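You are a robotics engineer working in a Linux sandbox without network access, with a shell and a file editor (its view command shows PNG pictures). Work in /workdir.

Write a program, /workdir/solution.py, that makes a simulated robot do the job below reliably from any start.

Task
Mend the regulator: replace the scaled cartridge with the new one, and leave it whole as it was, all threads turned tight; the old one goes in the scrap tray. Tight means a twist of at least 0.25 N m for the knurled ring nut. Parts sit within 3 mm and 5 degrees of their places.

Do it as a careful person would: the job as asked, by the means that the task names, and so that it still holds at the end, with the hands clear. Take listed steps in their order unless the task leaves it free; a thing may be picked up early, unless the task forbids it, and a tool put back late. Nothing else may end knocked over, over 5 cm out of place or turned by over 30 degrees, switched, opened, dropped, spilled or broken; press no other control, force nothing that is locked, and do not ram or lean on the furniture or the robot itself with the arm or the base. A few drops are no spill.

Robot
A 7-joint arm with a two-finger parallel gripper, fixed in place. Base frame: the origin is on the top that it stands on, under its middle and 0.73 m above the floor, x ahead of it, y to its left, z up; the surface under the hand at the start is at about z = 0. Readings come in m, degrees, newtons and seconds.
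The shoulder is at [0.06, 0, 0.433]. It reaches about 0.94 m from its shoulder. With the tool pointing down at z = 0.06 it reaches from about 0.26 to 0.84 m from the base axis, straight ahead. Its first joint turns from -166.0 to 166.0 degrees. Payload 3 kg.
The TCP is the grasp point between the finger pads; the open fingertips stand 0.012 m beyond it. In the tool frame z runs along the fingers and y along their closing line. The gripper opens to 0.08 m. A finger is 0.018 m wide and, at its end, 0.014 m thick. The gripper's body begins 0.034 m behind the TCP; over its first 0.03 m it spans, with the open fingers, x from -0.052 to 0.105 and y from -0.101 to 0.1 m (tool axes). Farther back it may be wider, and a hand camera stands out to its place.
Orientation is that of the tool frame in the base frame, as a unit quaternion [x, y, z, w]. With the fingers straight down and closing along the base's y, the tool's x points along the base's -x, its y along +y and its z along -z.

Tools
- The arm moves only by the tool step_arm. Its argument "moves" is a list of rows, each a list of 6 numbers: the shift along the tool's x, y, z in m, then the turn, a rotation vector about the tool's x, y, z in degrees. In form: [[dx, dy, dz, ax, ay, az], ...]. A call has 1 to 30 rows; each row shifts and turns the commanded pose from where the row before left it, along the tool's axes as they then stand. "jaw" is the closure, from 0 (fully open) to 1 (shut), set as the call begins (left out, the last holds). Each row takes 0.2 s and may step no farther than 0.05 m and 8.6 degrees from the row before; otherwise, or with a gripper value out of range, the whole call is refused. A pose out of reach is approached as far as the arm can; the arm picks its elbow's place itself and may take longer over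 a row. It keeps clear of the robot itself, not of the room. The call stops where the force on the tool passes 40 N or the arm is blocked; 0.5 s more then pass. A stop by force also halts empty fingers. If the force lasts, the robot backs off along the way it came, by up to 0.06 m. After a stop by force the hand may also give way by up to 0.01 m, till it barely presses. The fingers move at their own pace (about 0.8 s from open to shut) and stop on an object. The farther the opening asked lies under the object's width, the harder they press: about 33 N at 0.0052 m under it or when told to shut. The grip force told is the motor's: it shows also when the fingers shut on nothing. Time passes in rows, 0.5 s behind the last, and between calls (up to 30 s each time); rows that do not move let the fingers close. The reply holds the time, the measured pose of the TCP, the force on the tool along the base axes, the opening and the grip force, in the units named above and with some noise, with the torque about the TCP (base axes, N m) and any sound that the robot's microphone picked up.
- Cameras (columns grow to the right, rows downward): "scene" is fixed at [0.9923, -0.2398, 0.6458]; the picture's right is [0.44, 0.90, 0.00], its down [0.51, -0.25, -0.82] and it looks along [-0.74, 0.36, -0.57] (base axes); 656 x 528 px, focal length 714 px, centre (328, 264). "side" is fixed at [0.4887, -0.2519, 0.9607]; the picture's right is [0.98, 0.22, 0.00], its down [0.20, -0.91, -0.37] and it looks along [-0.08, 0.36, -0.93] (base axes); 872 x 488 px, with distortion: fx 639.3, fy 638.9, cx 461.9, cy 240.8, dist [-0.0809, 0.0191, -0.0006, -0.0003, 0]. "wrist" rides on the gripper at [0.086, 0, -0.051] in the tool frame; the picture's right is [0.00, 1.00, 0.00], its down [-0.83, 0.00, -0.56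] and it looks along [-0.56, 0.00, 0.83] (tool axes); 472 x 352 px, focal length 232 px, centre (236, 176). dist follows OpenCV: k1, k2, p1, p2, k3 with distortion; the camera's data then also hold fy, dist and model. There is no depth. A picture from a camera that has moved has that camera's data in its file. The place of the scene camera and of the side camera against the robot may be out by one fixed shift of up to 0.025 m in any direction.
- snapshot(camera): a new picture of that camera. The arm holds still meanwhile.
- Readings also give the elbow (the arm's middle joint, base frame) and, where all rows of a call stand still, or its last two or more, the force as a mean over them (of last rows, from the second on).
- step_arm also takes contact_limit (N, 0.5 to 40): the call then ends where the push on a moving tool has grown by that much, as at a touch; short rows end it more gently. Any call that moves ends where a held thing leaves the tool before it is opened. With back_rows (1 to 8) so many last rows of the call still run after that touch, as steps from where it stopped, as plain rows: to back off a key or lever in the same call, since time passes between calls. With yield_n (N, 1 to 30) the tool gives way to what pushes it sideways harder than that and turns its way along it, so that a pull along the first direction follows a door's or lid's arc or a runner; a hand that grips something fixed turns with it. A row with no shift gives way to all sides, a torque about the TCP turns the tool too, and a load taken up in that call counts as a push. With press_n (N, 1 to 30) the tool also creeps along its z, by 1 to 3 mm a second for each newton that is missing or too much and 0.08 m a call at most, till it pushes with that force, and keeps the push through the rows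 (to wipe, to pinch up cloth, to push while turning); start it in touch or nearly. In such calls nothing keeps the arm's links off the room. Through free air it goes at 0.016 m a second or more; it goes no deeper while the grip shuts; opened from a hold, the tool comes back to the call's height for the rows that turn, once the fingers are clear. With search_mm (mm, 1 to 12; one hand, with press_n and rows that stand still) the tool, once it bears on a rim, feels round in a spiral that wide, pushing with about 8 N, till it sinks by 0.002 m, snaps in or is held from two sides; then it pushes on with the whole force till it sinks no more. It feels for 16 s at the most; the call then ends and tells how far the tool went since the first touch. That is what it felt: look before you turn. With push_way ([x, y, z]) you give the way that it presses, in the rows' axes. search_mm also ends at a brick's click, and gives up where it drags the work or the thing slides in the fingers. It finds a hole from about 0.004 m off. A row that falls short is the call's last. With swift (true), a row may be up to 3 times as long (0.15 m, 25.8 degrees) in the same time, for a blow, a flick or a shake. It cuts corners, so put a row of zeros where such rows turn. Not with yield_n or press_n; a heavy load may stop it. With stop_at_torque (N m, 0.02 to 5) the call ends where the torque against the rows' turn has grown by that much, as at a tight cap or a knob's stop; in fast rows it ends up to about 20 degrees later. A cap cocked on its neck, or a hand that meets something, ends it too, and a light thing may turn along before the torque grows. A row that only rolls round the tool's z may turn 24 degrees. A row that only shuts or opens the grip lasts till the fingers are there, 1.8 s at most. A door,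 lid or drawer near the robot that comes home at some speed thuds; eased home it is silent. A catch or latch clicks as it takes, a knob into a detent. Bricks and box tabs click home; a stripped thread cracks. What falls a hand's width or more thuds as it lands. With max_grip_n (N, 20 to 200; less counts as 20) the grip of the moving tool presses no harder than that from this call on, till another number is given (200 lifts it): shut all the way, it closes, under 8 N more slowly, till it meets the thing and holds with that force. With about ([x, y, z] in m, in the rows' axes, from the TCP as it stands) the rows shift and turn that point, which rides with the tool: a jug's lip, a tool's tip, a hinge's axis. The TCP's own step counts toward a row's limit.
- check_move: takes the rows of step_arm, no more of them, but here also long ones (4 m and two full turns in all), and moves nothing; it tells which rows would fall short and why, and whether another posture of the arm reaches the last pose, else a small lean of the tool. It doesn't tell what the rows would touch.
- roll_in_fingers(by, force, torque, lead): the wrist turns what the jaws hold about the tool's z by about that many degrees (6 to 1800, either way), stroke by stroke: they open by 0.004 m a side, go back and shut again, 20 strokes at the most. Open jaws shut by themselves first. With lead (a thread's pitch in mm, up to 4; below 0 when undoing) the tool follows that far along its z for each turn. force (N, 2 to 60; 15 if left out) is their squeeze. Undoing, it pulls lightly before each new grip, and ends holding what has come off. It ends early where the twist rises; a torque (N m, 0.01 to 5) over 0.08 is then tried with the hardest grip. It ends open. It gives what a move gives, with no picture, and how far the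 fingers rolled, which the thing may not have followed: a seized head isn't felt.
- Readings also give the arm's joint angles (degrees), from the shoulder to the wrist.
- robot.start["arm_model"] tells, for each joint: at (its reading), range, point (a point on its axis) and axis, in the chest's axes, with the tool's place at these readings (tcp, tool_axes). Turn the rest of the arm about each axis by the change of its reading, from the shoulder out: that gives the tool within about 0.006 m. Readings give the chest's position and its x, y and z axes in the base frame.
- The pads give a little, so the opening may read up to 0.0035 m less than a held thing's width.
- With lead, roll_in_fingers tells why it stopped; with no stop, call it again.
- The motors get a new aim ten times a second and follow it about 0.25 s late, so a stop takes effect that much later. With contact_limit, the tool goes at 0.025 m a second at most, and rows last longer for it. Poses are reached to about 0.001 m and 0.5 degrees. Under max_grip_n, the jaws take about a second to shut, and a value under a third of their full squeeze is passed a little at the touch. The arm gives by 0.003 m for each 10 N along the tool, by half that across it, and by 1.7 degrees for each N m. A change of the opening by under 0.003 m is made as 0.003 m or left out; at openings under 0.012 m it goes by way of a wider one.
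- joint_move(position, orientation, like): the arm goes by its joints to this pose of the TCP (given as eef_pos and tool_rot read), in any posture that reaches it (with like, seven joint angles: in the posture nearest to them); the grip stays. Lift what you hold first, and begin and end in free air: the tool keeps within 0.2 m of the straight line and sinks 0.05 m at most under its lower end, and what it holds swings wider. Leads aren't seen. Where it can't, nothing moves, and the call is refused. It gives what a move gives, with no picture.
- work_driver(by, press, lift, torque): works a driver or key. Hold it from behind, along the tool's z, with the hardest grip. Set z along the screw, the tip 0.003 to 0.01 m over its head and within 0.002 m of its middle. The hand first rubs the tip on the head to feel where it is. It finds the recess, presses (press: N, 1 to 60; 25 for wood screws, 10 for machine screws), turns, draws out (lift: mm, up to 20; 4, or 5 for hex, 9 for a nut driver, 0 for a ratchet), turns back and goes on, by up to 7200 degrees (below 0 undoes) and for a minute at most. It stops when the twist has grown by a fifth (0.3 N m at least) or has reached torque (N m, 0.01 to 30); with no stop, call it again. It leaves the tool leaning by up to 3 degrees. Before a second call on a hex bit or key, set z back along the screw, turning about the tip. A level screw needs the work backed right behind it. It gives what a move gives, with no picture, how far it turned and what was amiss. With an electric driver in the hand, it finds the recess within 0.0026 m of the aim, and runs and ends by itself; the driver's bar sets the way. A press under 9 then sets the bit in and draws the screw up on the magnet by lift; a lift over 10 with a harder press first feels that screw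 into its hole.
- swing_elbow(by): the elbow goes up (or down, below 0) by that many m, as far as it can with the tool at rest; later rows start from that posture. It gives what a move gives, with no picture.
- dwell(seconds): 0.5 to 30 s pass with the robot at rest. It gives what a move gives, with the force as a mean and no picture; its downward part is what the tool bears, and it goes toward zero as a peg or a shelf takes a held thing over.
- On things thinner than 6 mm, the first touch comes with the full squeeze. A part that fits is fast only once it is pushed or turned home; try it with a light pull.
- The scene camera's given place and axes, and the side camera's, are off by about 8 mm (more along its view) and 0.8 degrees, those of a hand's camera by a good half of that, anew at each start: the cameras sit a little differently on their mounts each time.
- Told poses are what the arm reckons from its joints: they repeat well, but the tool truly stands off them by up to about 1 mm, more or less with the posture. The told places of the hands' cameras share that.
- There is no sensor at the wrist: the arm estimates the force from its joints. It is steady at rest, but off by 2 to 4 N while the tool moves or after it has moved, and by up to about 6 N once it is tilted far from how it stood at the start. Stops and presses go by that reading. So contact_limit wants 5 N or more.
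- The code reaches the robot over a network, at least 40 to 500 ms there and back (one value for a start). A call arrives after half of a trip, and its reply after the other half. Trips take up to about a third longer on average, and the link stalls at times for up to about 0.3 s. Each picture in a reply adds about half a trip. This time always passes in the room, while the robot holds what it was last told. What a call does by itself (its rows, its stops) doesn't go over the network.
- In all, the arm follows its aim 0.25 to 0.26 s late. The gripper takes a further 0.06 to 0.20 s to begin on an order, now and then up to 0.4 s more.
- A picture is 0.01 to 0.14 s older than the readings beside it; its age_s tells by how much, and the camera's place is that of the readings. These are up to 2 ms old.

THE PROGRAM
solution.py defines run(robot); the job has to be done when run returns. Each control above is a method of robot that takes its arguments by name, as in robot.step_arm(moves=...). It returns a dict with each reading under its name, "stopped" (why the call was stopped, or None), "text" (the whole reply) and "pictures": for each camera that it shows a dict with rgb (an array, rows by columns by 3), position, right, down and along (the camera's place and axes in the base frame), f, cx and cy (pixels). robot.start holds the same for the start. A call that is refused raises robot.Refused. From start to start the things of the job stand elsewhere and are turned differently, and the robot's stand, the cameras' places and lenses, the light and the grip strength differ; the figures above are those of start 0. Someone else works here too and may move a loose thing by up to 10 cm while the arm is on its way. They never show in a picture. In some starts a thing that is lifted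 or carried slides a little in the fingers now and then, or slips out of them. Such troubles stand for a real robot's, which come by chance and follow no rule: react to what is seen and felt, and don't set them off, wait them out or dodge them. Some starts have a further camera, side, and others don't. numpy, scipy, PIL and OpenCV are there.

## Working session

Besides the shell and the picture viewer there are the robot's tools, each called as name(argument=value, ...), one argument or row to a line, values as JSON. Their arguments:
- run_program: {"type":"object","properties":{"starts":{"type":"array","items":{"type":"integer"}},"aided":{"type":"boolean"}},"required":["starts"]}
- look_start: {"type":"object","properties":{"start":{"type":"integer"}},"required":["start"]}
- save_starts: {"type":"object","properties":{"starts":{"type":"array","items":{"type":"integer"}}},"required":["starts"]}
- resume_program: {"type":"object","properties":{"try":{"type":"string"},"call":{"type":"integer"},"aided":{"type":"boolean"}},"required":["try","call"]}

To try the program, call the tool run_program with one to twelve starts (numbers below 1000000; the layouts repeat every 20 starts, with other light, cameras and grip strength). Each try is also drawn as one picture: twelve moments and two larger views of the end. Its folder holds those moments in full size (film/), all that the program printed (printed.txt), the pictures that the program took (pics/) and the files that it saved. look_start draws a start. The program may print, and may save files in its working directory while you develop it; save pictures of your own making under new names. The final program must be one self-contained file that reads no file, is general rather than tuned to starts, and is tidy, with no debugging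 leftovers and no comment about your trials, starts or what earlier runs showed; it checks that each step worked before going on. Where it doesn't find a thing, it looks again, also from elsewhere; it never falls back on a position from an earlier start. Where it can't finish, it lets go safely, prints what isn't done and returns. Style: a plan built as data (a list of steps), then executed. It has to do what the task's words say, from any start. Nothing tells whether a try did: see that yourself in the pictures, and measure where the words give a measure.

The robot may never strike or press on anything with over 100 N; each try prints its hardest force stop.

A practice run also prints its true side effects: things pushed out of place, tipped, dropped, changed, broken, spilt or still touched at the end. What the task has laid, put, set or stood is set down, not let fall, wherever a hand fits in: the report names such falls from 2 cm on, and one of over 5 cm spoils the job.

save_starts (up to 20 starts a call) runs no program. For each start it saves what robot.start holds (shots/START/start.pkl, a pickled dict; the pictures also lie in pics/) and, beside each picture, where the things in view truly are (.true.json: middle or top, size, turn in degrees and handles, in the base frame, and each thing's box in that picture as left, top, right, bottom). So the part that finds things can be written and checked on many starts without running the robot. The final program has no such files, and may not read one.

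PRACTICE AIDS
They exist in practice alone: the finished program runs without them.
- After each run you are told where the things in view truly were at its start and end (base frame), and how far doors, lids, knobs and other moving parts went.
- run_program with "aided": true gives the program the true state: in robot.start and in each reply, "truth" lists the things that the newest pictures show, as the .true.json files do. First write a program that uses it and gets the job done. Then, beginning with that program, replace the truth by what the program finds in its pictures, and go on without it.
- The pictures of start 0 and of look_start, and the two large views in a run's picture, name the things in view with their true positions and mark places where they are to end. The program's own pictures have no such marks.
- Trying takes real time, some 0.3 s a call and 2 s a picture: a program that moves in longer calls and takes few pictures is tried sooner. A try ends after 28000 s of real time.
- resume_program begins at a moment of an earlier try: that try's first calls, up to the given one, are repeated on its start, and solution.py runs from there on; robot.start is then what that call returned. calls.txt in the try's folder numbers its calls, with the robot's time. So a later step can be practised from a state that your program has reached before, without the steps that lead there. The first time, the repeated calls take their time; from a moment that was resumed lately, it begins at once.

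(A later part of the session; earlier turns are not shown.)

```bash
cd /workdir && wc -l src/*.py dev/*.py && cat src/00_head.py src/10_geom.py src/20_shapes.py
```

```text
   18 src/00_head.py
   66 src/10_geom.py
  125 src/20_shapes.py
  134 src/30_arm.py
  134 src/40_cell.py
  217 src/50_eyes.py
  275 src/60_job.py
   32 src/70_plan.py
   14 dev/cal.py
   15 dev/colfit.py
   27 dev/colstat.py
   17 dev/data.py
   82 dev/debug.py
   32 dev/fake.py
   11 dev/log.py
   45 dev/old_kin.py
   70 dev/ov.py
    5 dev/puttab.py
   41 dev/shapefit.py
   56 dev/truth_eyes.py
 1416 total
"""Mend the pressure regulator: swap its scaled cartridge for the new one.

The job is the list PLAN at the end of this file. The things are found by fitting
their known shapes to the pictures. Lengths are in metres, angles in degrees.
"""
from dataclasses import dataclass, field

import cv2
import numpy as np
from scipy.spatial.transform import Rotation


class Trouble(Exception):
    """A step cannot be finished."""


# ---------------------------------------------------------------- geometry

MM = 0.001
UP = np.array([0.0, 0.0, 1.0])
inverse = np.linalg.inv


def length(v):
    return np.linalg.norm(v, axis=-1)


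def unit(v):
    return v / np.maximum(length(v), 1e-12)[..., None]


def wrapped(degrees):
    return (degrees + 180) % 360 - 180


def bearing(v):
    return np.degrees(np.arctan2(v[..., 1], v[..., 0]))


def pose(position=(0, 0, 0), rotation=np.eye(3)):
    """One homogeneous transform, or a stack of them."""
    position = np.asarray(position, float)
    T = np.zeros(np.broadcast_shapes(position.shape[:-1], rotation.shape[:-2]) + (4, 4))
    T[..., :3, :3], T[..., :3, 3], T[..., 3, 3] = rotation, position, 1
    return T


def turned(axis, degrees):
    vector = np.multiply.outer(np.radians(degrees), np.eye(3)["xyz".index(axis)])
    return pose(rotation=Rotation.from_rotvec(vector).as_matrix())


def nudge(twist):
    """The transform of a shift and a rotation vector in radians."""
    return pose(twist[:3], Rotation.from_rotvec(twist[3:]).as_matrix())


def moved(T, points):
    return np.asarray(points) @ np.swapaxes(T[..., :3, :3], -1, -2) + T[..., None, :3, 3]


def raised(T, height):
    return pose(np.multiply.outer(height, UP)) @ T


def tilt(T):
    return np.degrees(np.arccos(np.clip(T[..., 2, 2], -1, 1)))


def pointing(heading, lean=0.0):
    """The tool pointing down, its camera looking along heading and swung upward by lean."""
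    return turned("z", heading) @ turned("y", 180 + np.asarray(lean))


def stance(T):
    """The heading and the lean of a tool pose."""
    heading = wrapped(bearing(T[..., :3, 1]) - 90)
    return heading, np.degrees(np.arctan2(T[..., 2, 0], -T[..., 2, 2]))


def grid(*axes):
    return np.stack(np.meshgrid(*axes, indexing="ij"), -1).reshape(-1, len(axes))


# ---------------------------------------------------------------- shapes

BENCH, BLACK, WHITE, GREY, BRASS, YELLOW, RED, RUST, BLUE, STEEL, BROWN, VAGUE = range(12)


class Cone:
    """The surface that the line from (r0, z0) to (r1, z1) sweeps round the z axis of frame."""

    def __init__(self, start, end, colour, frame):
        self.start, self.step = np.array(start), np.subtract(end, start)
        self.colour, self.inward = colour, inverse(frame)
        self.radius = max(start[0], end[0])
        self.low, self.high = sorted((start[1], end[1]))
        self.corners = moved(frame, grid(*[(-self.radius, self.radius)] * 2, (self.low, self.high)))

    def hit(self, origin, rays):
        o, d = moved(self.inward, origin[None])[0], rays @ self.inward[:3, :3].T
        b, a = unit(self.step) * (-1, 1)
        w0, w1 = a * self.start[0] + b * (self.start[1] - o[2]), -b * d[:, 2]
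        A, B, C = d[:, 0] ** 2 + d[:, 1] ** 2, d[:, :2] @ o[:2], o[:2] @ o[:2]
        square = a * a * (B * B - A * C) + A * w0 * w0 - 2 * B * w0 * w1 + C * w1 * w1
        root = a * np.sqrt(np.maximum(square, 0)) * np.array([[-1], [1]])
        t = (w0 * w1 - a * a * B + root) / (a * a * A - w1 * w1 + 1e-15)
        r = np.sqrt(np.maximum(A * t * t + 2 * B * t + C, 0)) - self.start[0]
        z = o[2] + t * d[:, 2] - self.start[1]
        along = (r * self.step[0] + z * self.step[1]) / (self.step @ self.step)
        on = (square >= 0) & (t > 0) & (along >= 0) & (along <= 1) & (np.abs(a * r + b * z) < 1e-5)
        return np.where(on, t, np.inf).min(0)

    def distance(self, points):
        p = moved(self.inward, points)
        return np.hypot(np.maximum(length(p[:, :2]) - self.radius, 0),
                        p[:, 2] - np.clip(p[:, 2], self.low, self.high))


class Box:
    """A block between two corners, given in mm in the axes of frame."""

    def __init__(self, corner, opposite, colour, frame=pose()):
        self.low, self.high = np.sort([corner, opposite], 0) * MM
        self.colour, self.inward = colour, inverse(frame)
        self.corners = moved(frame, grid(*zip(self.low, self.high)))

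    def hit(self, origin, rays):
        o, d = moved(self.inward, origin[None])[0], rays @ self.inward[:3, :3].T + 1e-12
        one, other = (self.low - o) / d, (self.high - o) / d
        near, far = np.minimum(one, other).max(1), np.maximum(one, other).min(1)
        return np.where((near < far) & (near > 0), near, np.inf)

    def distance(self, points):
        p = moved(self.inward, points)
        return length(p - np.clip(p, self.low, self.high))


def lathe(*profile, frame=pose()):
    """Cones through the points (r, z, colour up to this point) of a profile in mm."""
    return [Cone(np.multiply(a[:2], MM), np.multiply(b[:2], MM), b[2], frame)
            for a, b in zip(profile, profile[1:])]


def rod(radius, low, high, colour, frame=pose()):
    return lathe((0, low), (radius, low, colour), (radius, high, colour), (0, high, colour), frame=frame)


def cartridge_shape(body, flange):
    return lathe((0, 0), (13.5, 0, body), (13.5, 9, body), (13.5, 24, VAGUE), (13.5, 39, body), (23, 39, flange),
                 (23, 42, flange), (16, 42, flange), (16, 46, body), (5.7, 46, body), (5.7, 75, body), (0, 75, body))


def bonnet_shape(nut, foot=0):
    """The bonnet with the ring nut round it, the nut's foot so many mm over its own."""
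    return (lathe((16, 0), (23.5, 0, BLACK), (23.5, 5, BLACK), (18.4, 5, BLACK), (18.2, 61.5, BLACK), (14.8, 65.3, BLACK),
                  (8.9, 65.3, BLACK), (8.9, 71.2, RED), (7.9, 72.2, RED), (0, 72.2, RED), frame=pose(foot * MM * UP))
            + lathe((25, 0), (27.2, 0, BRASS), (27.2, 33, BRASS), (19.1, 33, BRASS), (19.1, 28, VAGUE),
                    frame=pose((foot + nut) * MM * UP)))


def regulator_shape():
    pipe, branch = pose((0, 0, 0.0338)) @ turned("y", 90), pose((0.0417, 0, 0.0338)) @ turned("x", -90)
    shape = [Box((-113.3, -39.1, 0), (113.3, 39.1, 5), BLACK)]
    shape += rod(15.5, -62, 62, BRASS, pipe) + rod(10.7, 0, 45.7, BRASS, branch) + rod(13, 45.7, 66.7, RED, branch)
    shape += lathe((0, 13), (21.5, 13, BRASS), (21.5, 55, BRASS), (24, 55, BRASS), (24, 72, BRASS), (15, 72, BRASS),
                   (15, 35, VAGUE), (0, 35, VAGUE))
    for side in (-1, 1):
        shape += rod(20, 58 * side, 80 * side, VAGUE, pipe) + rod(12, 79 * side, 104 * side, VAGUE, pipe)
        shape += [Box((84 * side, -22.8, 4), (97.2 * side, 22.8, 49.7), BLACK)]
    return shape


def tray_shape():
    shape = [Box((-63, -53, 0), (63, 53, 4), RUST)]
    for side in (-1, 1):
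        shape += [Box((62 * side, -50, 0), (65 * side, 50, 30), RUST), Box((-60, 52 * side, 0), (60, 55 * side, 30), RUST)]
    return shape


def leaflet_shape():
    return [Box((-210, 0, -2), (210, 328, 2), WHITE, pose((0, -0.0965, 0)) @ turned("x", 54))]


def hand_shape(opening):
    """What the wrist camera sees of the fingers, in the tool frame."""
    shape, gap = [], opening / MM / 2
    for side in (-1, 1):
        shape += [Box((-10, (gap - 0.3) * side, -12), (10, (gap + 16) * side, 13), VAGUE),
                  Box((-11, (gap + 3) * side, -50), (11, (gap + 30) * side, -4), VAGUE)]
    return shape


SHAPES = {
    "regulator": regulator_shape(),
    "tray": tray_shape(),
    "leaflet": leaflet_shape(),
    "old cartridge": cartridge_shape(BROWN, GREY),
    "new cartridge": cartridge_shape(WHITE, BLACK),
    "slip ring": lathe((18, 0), (23.5, 0, BLUE), (23.5, 9, BLUE), (18, 9, BLUE), (18, 0, BLUE)),
    "spring seat": lathe((6, 0), (15, 0, BRASS), (15, 12, BRASS), (9, 12, BRASS), (9, 17, BRASS), (6, 17, BRASS),
                         (6, 0, BRASS)),
    "spring": lathe((9.5, 0), (12.5, 0, STEEL), (12.5, 40, STEEL), (9.5, 40, STEEL), (9.5, 0, STEEL)),
    "spring button": lathe((0, 0), (9, 0, YELLOW), (9, 6, YELLOW), (13.5, 6, YELLOW), (13.5, 15, YELLOW),
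                           (11.5, 17, YELLOW), (0, 17, YELLOW)),
    "bonnet": bonnet_shape(-23),
}
```

```bash
cd /workdir && cat src/30_arm.py src/40_cell.py
```

```text
# ---------------------------------------------------------------- the arm

FULL_OPENING = 0.08
STILL = [0.0] * 6


class Kinematics:
    """The arm's chain, solved for many poses at once."""

    def __init__(self, start):
        model, chest = start["arm_model"], np.array(start["chest position"])
        self.home = np.radians(model["at"])
        self.low, self.high = np.radians(model["range"]).T
        self.points = np.array(model["point"]) + chest
        self.axes = unit(np.array(model["axis"], float))
        self.tool = pose(np.array(model["tcp"]) + chest,
                         Rotation.from_matrix(np.array(model["tool_axes"]).T).as_matrix())
        self.pivot = self.points[1] * (1, 1, 0)

    def forward(self, q):
        """Tool poses, and each joint's point and axis, for rows of joint angles."""
        T = np.tile(np.eye(4), (len(q), 1, 1))
        points, axes = [], []
        for j, (point, axis) in enumerate(zip(self.points, self.axes)):
            points.append(T[:, :3, :3] @ point + T[:, :3, 3])
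            axes.append(T[:, :3, :3] @ axis)
            R = Rotation.from_rotvec(np.outer(q[:, j] - self.home[j], axis)).as_matrix()
            T = T @ pose(point - R @ point, R)
        return T @ self.tool, np.stack(points, 1), np.stack(axes, 1)

    def roll(self, tools):
        """About what the last joint reads at these tool poses."""
        middle = np.degrees(self.low[6] + self.high[6]) / 2
        return middle + wrapped(bearing(tools[..., :3, 3] - self.pivot) - stance(tools)[0] - middle)

    def solve(self, tools):
        """Elbow-up joint angles for tool poses, the joints' places, and the degrees left to the nearest limit."""
        q = np.tile(np.radians([0.0, 25, 0, 125, 0, 40, 0]), (len(tools), 1))
        q[:, 0] = np.radians(bearing(tools[:, :3, 3] - 0.21 * tools[:, :3, 2] - self.pivot))
        q[:, 6] = np.radians(self.roll(tools))
        free = [0, 1, 3, 4, 5, 6]
        for _ in range(20):
            T, points, axes = self.forward(q)
            turn = Rotation.from_matrix(tools[:, :3, :3] @ T[:, :3, :3].transpose(0, 2, 1))
            error = np.hstack([tools[:, :3, 3] - T[:, :3, 3], 0.3 * turn.as_rotvec()])
            J = np.concatenate([np.cross(axes, T[:, None, :3, 3] - points), 0.3 * axes], 2)[:, free]
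            step = np.linalg.solve(J @ J.transpose(0, 2, 1) + 2e-4 * np.eye(6), J @ error[..., None])[..., 0]
            q[:, free] += step * np.minimum(1, 0.3 / (np.abs(step).max(1, keepdims=True) + 1e-9))
        limits, q = np.degrees(np.minimum(q - self.low, self.high - q).min(1)), np.degrees(q)
        # A straight elbow is singular; so is a straight wrist, unless it bends in the arm's plane.
        margin = np.min([limits, q[:, 3] - 35, 20 + np.maximum(q[:, 5], 0) - np.abs(q[:, 4]) / 2], 0)
        return q, points, np.where(np.abs(error).max(1) < 0.002, margin, -90.0)

    def sweep(self, start, goal, stride):
        """Poses that swing round the shoulder from one pose to another, rolling the way the wrist can."""
        ends = np.array([start, goal])
        spokes = ends[:, :3, 3] - self.pivot
        angle, radius, height = bearing(spokes), length(spokes[:, :2]), spokes[:, 2]
        heading = angle - self.roll(ends)
        first, last = turned("z", -heading) @ pose(rotation=ends[:, :3, :3])
        twist = Rotation.from_matrix((inverse(first) @ last)[:3, :3]).as_rotvec()
        way = length(np.array([np.radians(np.ptp(angle)) * radius.max(), np.ptp(radius), np.ptp(height)]))
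        count = int(max(way / stride, np.hypot(np.ptp(heading), np.degrees(length(twist))) / 7.5)) + 1
        s = np.arange(1, count + 1) / count
        angle, radius, height, heading = (a + (b - a) * s for a, b in (angle, radius, height, heading))
        place = self.pivot + turned("z", angle)[:, :3, 0] * radius[:, None] + np.outer(height, UP)
        twisted = pose(rotation=Rotation.from_rotvec(np.outer(s, twist)).as_matrix())
        return list(pose(place) @ turned("z", heading) @ first @ twisted)


def line(start, goal, stride):
    """Poses along the straight line from one pose to another."""
    shift = goal[:3, 3] - start[:3, 3]
    twist = Rotation.from_matrix(start[:3, :3].T @ goal[:3, :3]).as_rotvec()
    count = int(max(length(shift) / stride, np.degrees(length(twist)) / 7.5)) + 1
    return [pose(shift * s) @ start @ nudge(np.r_[0, 0, 0, twist * s]) for s in np.arange(1, count + 1) / count]


def closure(opening):
    return float(np.clip(1 - opening / FULL_OPENING, 0, 1))


class Arm:
    """Turns poses in the base frame into the rows of step_arm."""

    def __init__(self, robot):
        self.robot = robot
        self.note(robot.start)
        self.aim = self.tool

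    def note(self, reply):
        self.reply, self.opening = reply, reply["opening"]
        self.tool = pose(reply["eef_pos"], Rotation.from_quat(reply["tool_rot"]).as_matrix())
        return reply

    def row(self, goal):
        step = inverse(self.aim) @ goal
        shift = step[:3, 3].round(4)
        turn = np.degrees(Rotation.from_matrix(step[:3, :3]).as_rotvec()).round(1)
        self.aim = self.aim @ nudge(np.r_[shift, np.radians(turn)])
        return [float(x) for x in (*shift, *turn)]

    def follow(self, poses, opening=None, **options):
        """Goes through the poses. Tells why it stopped short, or None."""
        if opening is not None:
            options["jaw"] = closure(opening)
        for first in range(0, len(poses), 30):
            start = self.aim
            reply = self.note(self.robot.step_arm(moves=[self.row(T) for T in poses[first:first + 30]], **options))
            stop = reply["stopped"] or ("out of reach" if "out of reach" in reply["text"] else None)
            if stop and "contact_limit" in options and "row's line" in reply["text"]:
                way = unit(self.aim[:3, 3] - start[:3, 3])
                self.aim = pose(way * (way @ (self.tool[:3, 3] - self.aim[:3, 3]))) @ self.aim
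            elif stop:
                self.aim = self.tool
            if stop:
                return stop
        return None

    def move(self, goal, stride=0.03, **options):
        return self.follow(line(self.aim, goal, stride), **options)

    def trim(self):
        """In free air: lets the reckoned aim drift toward the measured pose, which scatters round it."""
        miss = inverse(self.aim) @ self.tool
        twist = np.r_[miss[:3, 3], Rotation.from_matrix(miss[:3, :3]).as_rotvec()]
        far = length(twist[:3]) > 2 * MM or length(twist[3:]) > np.radians(1.2)
        self.aim = self.aim @ nudge(twist * (1 if far else 0.3))

    def set_jaws(self, opening):
        self.note(self.robot.step_arm(moves=[STILL], jaw=closure(opening)))
        return self.opening


# ---------------------------------------------------------------- the work cell


@dataclass(frozen=True)
class Part:
    seat: float     # the height of its foot in the whole regulator
    height: float
    tips: float     # how far over its foot the fingertips end in a grip from above
    width: float    # the opening in that grip


PARTS = {
    "old cartridge": Part(0.035, 0.077, 0.051, 0.0112),
    "new cartridge": Part(0.035, 0.077, 0.051, 0.0112),
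    "slip ring": Part(0.078, 0.009, 0.0015, 0.046),
    "spring seat": Part(0.082, 0.017, 0.0065, 0.029),
    "spring": Part(0.094, 0.040, 0.016, 0.025),
    "spring button": Part(0.128, 0.017, 0.003, 0.026),
    "bonnet": Part(0.087, 0.074, 0.040, 0.037),
}
STAND = [Box((-216, -115, 0), (148, 228, 100), BLACK)] + rod(95, 0, 430, WHITE, pose((0.04, 0, 0)))
CLEAR, ROOMY = 0.007, 0.025


@dataclass(eq=False)
class Thing:
    name: str
    pose: np.ndarray
    where: str = "bench"
    shape: list = field(default=None)

    def __post_init__(self):
        self.shape = self.shape or SHAPES[self.name]

    @property
    def place(self):
        return self.pose[:3, 3]

    @property
    def corners(self):
        corners = np.vstack([solid.corners for solid in self.shape])
        return grid(*zip(corners.min(0), corners.max(0)))

    def distance(self, points):
        """From each point to this thing; for far points a lower bound."""
        local, corners = moved(inverse(self.pose), points), self.corners
        distance = length(local - np.clip(local, corners[0], corners[-1]))
        near = distance < 0.1
        distance[near] = np.min([solid.distance(local[near]) for solid in self.shape], 0)
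        return distance


def hand_balls():
    """Balls (x, y, z, radius) that fill the gripper's body, its camera and the wrist."""
    body = [(0, y, z, r) for y in np.linspace(-0.083, 0.083, 9) for z, r in ((-0.053, 0.021), (-0.085, 0.026))]
    camera = [(0.086, 0, -0.053, 0.022), (0.055, 0, -0.066, 0.018), (-0.03, 0, -0.06, 0.02)]
    return np.array(body + camera + [(0, 0, -0.125, 0.048), (0, 0, -0.17, 0.055), (0, 0, -0.22, 0.06)])


def finger_balls(opening):
    return np.array([(0, side * (opening / 2 + y), z, r) for side in (-1, 1)
                     for y, z, r in ((0.007, 0.003, 0.011), (0.012, -0.012, 0.012), (0.018, -0.026, 0.013))])


class Cell:
    """Where things stand, and how much room that leaves the arm."""

    def __init__(self, start):
        self.kinematics = Kinematics(start)
        self.things = {"stand": Thing("stand", pose(), shape=STAND)}

    def __getitem__(self, name):
        return self.things[name]

    def add(self, *arguments):
        thing = self.things[arguments[0]] = Thing(*arguments)
        return thing

    def at(self, *places):
        return [thing for thing in self.things.values() if thing.where in places]

    def stack(self):
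        return [self["regulator"]] + self.at("regulator")

    def seat(self, name):
        return raised(self["regulator"].pose, PARTS[name].seat)

    def gap(self, tools, balls, ignored=(), bench=True):
        """For each tool pose, the least distance from balls that ride on the tool to the things."""
        centres = moved(tools, balls[:, :3])
        return (self.distance(centres, ignored, bench) - balls[:, 3]).min(1)

    def distance(self, points, ignored=(), bench=True):
        flat = points.reshape(-1, 3)
        distances = [thing.distance(flat) for thing in self.at("bench", "regulator", "tray") if thing not in ignored]
        return np.min(distances + [flat[:, 2]] * bench, 0).reshape(points.shape[:-1])

    def room(self, tools, opening, touched=None):
        """The clearance at each tool pose; a joint near its limit counts like an obstacle.

        With touched, the fingers are meant to be at those things or down at the bench."""
        _, joints, margin = self.kinematics.solve(tools)
        forearm = joints[:, 5, None] + np.linspace(0, 0.8, 5)[:, None] * (joints[:, 3] - joints[:, 5])[:, None]
        gaps = [margin * 1.4 * MM, self.distance(forearm).min(1) - 0.07, self.gap(tools, hand_balls(), touched or ()),
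                self.gap(tools, finger_balls(opening), touched or (), touched is None)]
        for thing in self.at("hand") if touched is None else ():
            corners = thing.corners
            radius = corners[-1, 0]
            discs = [(0.6 * radius * x, 0.6 * radius * y, z) for x, y in ((1, 0), (0, 1), (-1, 0), (0, -1))
                     for z in np.linspace(corners[0, 2] + 0.3 * radius, corners[-1, 2], 4)]
            gaps.append(self.gap(tools, np.c_[moved(thing.pose, discs), np.full(len(discs), 0.6 * radius)]))
        return np.min(gaps, 0)

    def route(self, start, goal, opening, stride):
        """The lowest clear way up, across and down between two tool poses."""
        best, best_room = None, -np.inf
        enough = min(0.02, self.room(np.array([start, goal]), opening).min() - 2 * MM)
        ways = [self.kinematics.sweep(start, goal, stride)]
        for height in np.arange(max(start[2, 3], goal[2, 3]), 0.46, 0.02):
            up, down = (raised(T, height - T[2, 3]) for T in (start, goal))
            ways.append(line(start, up, stride) + [up] + self.kinematics.sweep(up, down, stride) + [down]
                        + line(down, goal, stride))
        for way in ways:
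            fine = np.array([T for a, b in zip([start] + way, way) for T in line(a, b, 0.015)])
            room = self.room(fine, opening).min()
            if room >= enough:
                return way
            if room > best_room:
                best, best_room = way, room
        if best_room < min(enough, 2 * MM):
            raise Trouble("there is no clear way for the hand")
        return best
```

```bash
cd /workdir && cat src/50_eyes.py
```

```text
# ---------------------------------------------------------------- pictures

WRIST_CAMERA = pose((0.086, 0, -0.051), np.array([[0, 1, 0], [-0.826, 0, -0.564], [-0.564, 0, 0.826]]).T)

# How each colour looks beside the bench. The means of its brightness, redness, blueness and stripiness; their
# spreads; how redness goes with brightness; how blueness goes with brightness and with redness.
COLOURS = np.array([
    [-0.17,  0.02, -0.03, -2.86,  0.27,  0.03,  0.03,  0.13, -0.14,  0.05, -1.25],  # bench
    [-1.69,  0.18, -0.03, -2.14,  0.49,  0.10,  0.18,  0.49, -0.22, -0.08, -0.91],  # black
    [-0.22, -0.01,  0.08, -2.17,  0.33,  0.04,  0.04,  0.57, -0.13,  0.07, -1.00],  # white
    [-0.98,  0.18, -0.23, -1.92,  0.33,  0.05,  0.11,  0.39, -0.22, -0.12, -1.61],  # grey
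    [-0.61,  0.26, -1.07, -2.46,  0.34,  0.05,  0.20,  0.41, -0.19,  0.12, -1.34],  # brass
    [-0.18,  0.17, -1.28, -2.82,  0.27,  0.04,  0.22,  0.13, -0.13, -0.19, -3.97],  # yellow
    [-0.92,  1.38,  0.17, -2.63,  0.34,  0.22,  0.19,  0.27, -0.18,  0.54,  0.86],  # red
    [-0.97,  0.86, -0.30, -2.51,  0.24,  0.14,  0.15,  0.36, -0.27,  0.63,  0.24],  # rust
    [-1.56, -0.67,  0.77, -2.01,  0.46,  0.26,  0.06,  0.47,  0.04, -0.14, -0.20],  # blue
    [-0.56,  0.02,  0.04, -0.86,  0.41,  0.06,  0.06,  0.51, -0.16, -0.02, -1.24],  # steel
    [-0.84,  0.34, -0.79, -2.42,  0.35,  0.05,  0.14,  0.35, -0.18,  0.13, -1.26],  # brown
])


def colour_odds(features):
    """The log likelihood of each colour at each pixel; the last, VAGUE, stands for any of them."""
    odds = []
    for row in COLOURS.astype(np.float32):
        light, red, blue, stripes = np.moveaxis(features - row[:4], -1, 0)
        misses = (light, red - row[8] * light, blue - row[9] * light - row[10] * red, stripes)
        square = sum((miss / spread) ** 2 for miss, spread in zip(misses, row[4:8]))
        odds.append((1 + square / 5) ** -4.5 / row[4:8].prod())
    anything = np.mean(odds, 0) + 0.05
    return np.log(np.dstack([0.95 * p + 0.05 * anything for p in odds] + [anything]))


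class Picture:
    def __init__(self, data, mount):
        self.rgb = data["rgb"].astype(np.float32)
        axes = Rotation.from_matrix(np.array([data["right"], data["down"], data["along"]]).T).as_matrix()
        self.told, self.mount = pose(data["position"], axes), mount
        self.focal = np.array([data["f"], data.get("fy", data["f"])])
        self.centre = np.array([data["cx"], data["cy"]]) - 0.5
        self.distortion = np.array(data.get("dist", np.zeros(5)), float)
        self.size = np.array(self.rgb.shape[1::-1])
        self.hand = []
        self.features = self.describe()
        self.odds = colour_odds(self.features)

    def describe(self):
        """Each pixel's brightness and tints, relative to the bench, and its roughness."""
        red, green, blue = np.moveaxis(cv2.GaussianBlur(self.rgb, (0, 0), 0.7) + 10, -1, 0)
        light = np.log((red + green) / 2)
        disc = cv2.getStructuringElement(cv2.MORPH_ELLIPSE, (9, 9))
        stripes = cv2.morphologyEx(light, cv2.MORPH_CLOSE, disc) - cv2.morphologyEx(light, cv2.MORPH_OPEN, disc)
        stripes = cv2.morphologyEx(cv2.GaussianBlur(stripes, (0, 0), 1), cv2.MORPH_OPEN, disc[1:-1, 1:-1])
        features = np.dstack([light, 2 * (red - green) / (red + green), 2 * (blue - green) / (blue + green),
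                              np.log(stripes + 0.05)])
        pixels = grid(*(np.arange(0, n, 8) for n in self.size))
        floor, seen = self.on_level(pixels, 0), features[pixels[:, 1], pixels[:, 0]]
        bench = seen[(length(floor) > 0.25) & (length(floor) < 0.85) & (floor[:, 0] > -0.1)]
        bench = bench if len(bench) > 50 else seen
        bench = bench[(bench[:, 0] > np.percentile(bench[:, 0], 40)) & (bench[:, 3] <= np.percentile(bench[:, 3], 70))]
        return features - np.median(bench if len(bench) else seen, 0).astype(np.float32) * np.float32([1, 1, 1, 0])

    def on_level(self, pixels, height):
        origin, rays = self.camera[:3, 3], self.rays(pixels)
        return origin + rays * ((height - origin[2]) / np.minimum(rays[:, 2:], -1e-3))

    @property
    def camera(self):
        return self.told @ self.mount

    def project(self, points):
        p = moved(inverse(self.camera), points)
        xy = p[..., :2] / np.maximum(p[..., 2:], 0.005)
        if self.distortion.any():
            k1, k2, p1, p2, k3 = self.distortion
            r2 = np.minimum((xy * xy).sum(-1, keepdims=True), 1.5)
            xy = xy * (1 + r2 * (k1 + r2 * (k2 + r2 * k3)) + 2 * (xy @ (p2, p1))[..., None]) + r2 * (p2, p1)
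        return xy * self.focal + self.centre

    def rays(self, pixels):
        xy = (pixels - self.centre) / self.focal
        if self.distortion.any() and len(xy):
            xy = cv2.undistortPoints(xy[:, None], np.eye(3), self.distortion)[:, 0]
        return unit(np.c_[xy, np.ones(len(xy))]) @ self.camera[:3, :3].T

    def contains(self, pixels, border=0):
        return ((pixels >= border) & (pixels <= self.size - 1 - border)).all(-1)

    def pixels_round(self, thing, border, count):
        """About so many pixels in a grid that covers a thing, and the grid's shape."""
        corners = self.project(moved(thing.pose, thing.corners))
        low, high = np.maximum(corners.min(0) - border, 0), np.minimum(corners.max(0) + border, self.size - 1)
        stride = max(np.sqrt(np.prod(np.maximum(high - low, 0)) / count), 1)
        columns, rows = (np.arange(a, b, stride) for a, b in zip(low, high))
        return grid(columns, rows), (len(columns), len(rows))

    def render(self, pixels, things):
        """For each pixel: the distance to what it shows, that thing's index (-1: none) and its colour."""
        origin, rays = self.camera[:3, 3], self.rays(pixels)
        depth, owner, colour = np.full(len(rays), np.inf), np.full(len(rays), -1), np.full(len(rays), BENCH)
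        for index, thing in enumerate(things + self.hand):
            inward = inverse(thing.pose)
            o, d = moved(inward, origin[None])[0], rays @ inward[:3, :3].T
            for solid in thing.shape:
                middle = solid.corners.mean(0) - o
                reach = middle @ middle - np.sum(np.ptp(solid.corners, axis=0) ** 2) / 4
                near = np.flatnonzero(d @ middle > np.sqrt(reach)) if reach > 0 else np.arange(len(d))
                if len(near):
                    t = solid.hit(o, d[near])
                    nearer = t < depth[near]
                    near = near[nearer]
                    depth[near], owner[near], colour[near] = t[nearer], index, solid.colour
        return depth, owner, colour

    def outline(self, thing, others):
        """Where a thing's colours end in this picture: pixels, outward normals, points and both colours."""
        def label(pixels):
            depth, owner, colour = self.render(pixels, [thing] + others)
            return np.where(owner == 0, colour, colour + 100), depth

        pixels, shape = self.pixels_round(thing, 3, 2500)
        labels, depth = label(pixels)
        index = np.arange(len(pixels)).reshape(shape)
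        pairs = np.c_[np.r_[index[1:].ravel(), index[:, 1:].ravel()], np.r_[index[:-1].ravel(), index[:, :-1].ravel()]]
        pairs = pairs[labels[pairs[:, 0]] != labels[pairs[:, 1]]]
        inner, outer = np.where((depth[pairs[:, 0]] < depth[pairs[:, 1]])[:, None], pairs, pairs[:, ::-1]).T
        a, b = labels[inner], labels[outer]
        keep = (a < VAGUE) & (b % 100 != VAGUE) & (a != b % 100)
        a, b, inside, outside, depth = a[keep], b[keep], pixels[inner[keep]], pixels[outer[keep]], depth[inner[keep]]
        for _ in range(4):
            middle = (inside + outside) / 2
            same = (label(middle)[0] == a)[:, None]
            inside, outside = np.where(same, middle, inside), np.where(same, outside, middle)
        edge = (inside + outside) / 2
        circle = turned("z", np.arange(0, 360, 22.5))[:, :2, 0]
        round_it = label((edge[:, None] + 1.5 * circle).reshape(-1, 2))[0].reshape(-1, len(circle))
        own, other = round_it == a[:, None], round_it == b[:, None]
        normals = (other * 1.0 - own) @ circle
        keep = (own | other).all(1) & (length(normals) > 8.5) & self.contains(edge, 3)
        points = self.camera[:3, 3] + self.rays(edge[keep]) * depth[keep, None]
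        return edge[keep], unit(normals[keep]), points, a[keep], b[keep] % 100

    def sample(self, image, pixels):
        pixels = pixels.astype(np.float32)
        return cv2.remap(image, pixels[..., 0], pixels[..., 1], cv2.INTER_LINEAR, borderMode=cv2.BORDER_REPLICATE)

    def edges(self, thing, others, reach):
        """Points on a thing's outline, their normals, and how far out the picture's edge lies (NaN: none)."""
        pixels, normals, points, inner, outer = self.outline(thing, others)
        if not len(pixels):
            return points, normals, np.zeros(0)
        steps = np.arange(-reach - 2.5, reach + 2.51, 0.5)
        across = pixels[:, None] + steps[:, None] * normals[:, None]
        along = normals[:, None, ::-1] * (1, -1)
        profile = np.mean([self.sample(self.rgb, across + k * along) for k in (-1, 0, 1)], 0)
        odds = self.look_up(self.odds, across, inner[:, None]) - self.look_up(self.odds, across, outer[:, None])
        inside = np.cumsum(np.tanh(odds / 3), 1)
        # A good edge is steep, with the inner colour on one side of it and the outer on the other.
        rise, steps = profile[:, 4:] - profile[:, :-4], steps[2:-2]
        slope = length(rise)
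        before, after = np.pad(inside, ((0, 0), (5, 5)), "edge")[:, :-10], np.pad(inside, ((0, 0), (5, 5)), "edge")[:, 10:]
        parting = ((2 * inside - before - after) / 10)[:, 2:-2]
        strength = np.sqrt(slope / (length(profile[:, 2:-2]) + 20)) * (parting + 0.15)
        peaks = (slope[:, 1:-1] >= slope[:, :-2]) & (slope[:, 1:-1] > slope[:, 2:])
        peaks &= np.abs(steps[1:-1]) <= reach
        merit = np.where(peaks, strength[:, 1:-1] * np.exp(-0.5 * (steps[1:-1] / (reach + 1)) ** 2), 0)
        rows, best = np.arange(len(pixels)), merit.argmax(1) + 1
        before, at, after = (slope[rows, best + k] for k in (-1, 0, 1))
        offset = steps[best] + 0.25 * (before - after) / np.minimum(before - 2 * at + after, -1e-6)
        return points, normals, np.where(merit.max(1) > 0.08, offset, np.nan)

    def look_up(self, table, pixels, colours):
        column, row = np.moveaxis(np.clip(np.rint(pixels), 0, self.size - 1).astype(int), -1, 0)
        return table[row, column, colours]

    def sensitivity(self, points, normals, frame):
        """How far edge points shift along their normals, in pixels, for each unit twist in a frame."""
        base, small = self.project(points), 1e-5
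        shifted = [self.project(moved(frame @ nudge(twist) @ inverse(frame), points)) for twist in small * np.eye(6)]
        return np.einsum("knc,nc->nk", np.array(shifted) - base, normals) / small


def robust_solve(J, offsets, spread, drift, scale):
    """The change that explains most offsets. The unknowns have the prior spread and have changed by drift so far."""
    A, change = J * spread, np.zeros(len(spread))
    prior = -drift / np.maximum(spread, 1e-12)
    for width in (3 * scale, 2 * scale, scale, scale, scale):
        weight = 0.25 / scale ** 2 / (1 + ((offsets - A @ change) / width) ** 2) ** 2
        change = np.linalg.solve(A.T @ (A * weight[:, None]) + np.eye(len(spread)), A.T @ (weight * offsets) + prior)
    return change * spread


def fit(pictures, thing, others, spread, reaches=(5, 3, 2, 1.5), mount_spread=np.zeros(6)):
    """Moves a thing, and the camera's mount if it has a spread, till its outline lies on the pictures' edges.

    The spreads are along and about the thing's middle, in the base's axes. Gives the share of the outline that fits."""
    spread, drift, share = np.r_[spread, mount_spread], np.zeros(12), 0.0
    for reach in reaches:
        frame = pose(moved(thing.pose, thing.corners).mean(0))
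        J, offsets = [], []
        for picture in pictures:
            points, normals, offset = picture.edges(thing, others, reach)
            J.append(np.c_[picture.sensitivity(points, normals, frame), -picture.sensitivity(points, normals, picture.camera)])
            offsets.append(offset)
        J, offsets = np.vstack(J), np.concatenate(offsets)
        found = np.isfinite(offsets)
        if found.sum() < 12:
            return 0.0
        change = robust_solve(J[found], offsets[found], spread, drift, 0.3 + 0.2 * reach)
        drift += change
        thing.pose = frame @ nudge(change[:6]) @ inverse(frame) @ thing.pose
        for picture in pictures:
            picture.mount = picture.mount @ nudge(change[6:])
        share = np.sum(np.abs(offsets[found] - J[found] @ change) < 1) / len(offsets)
    return share
```

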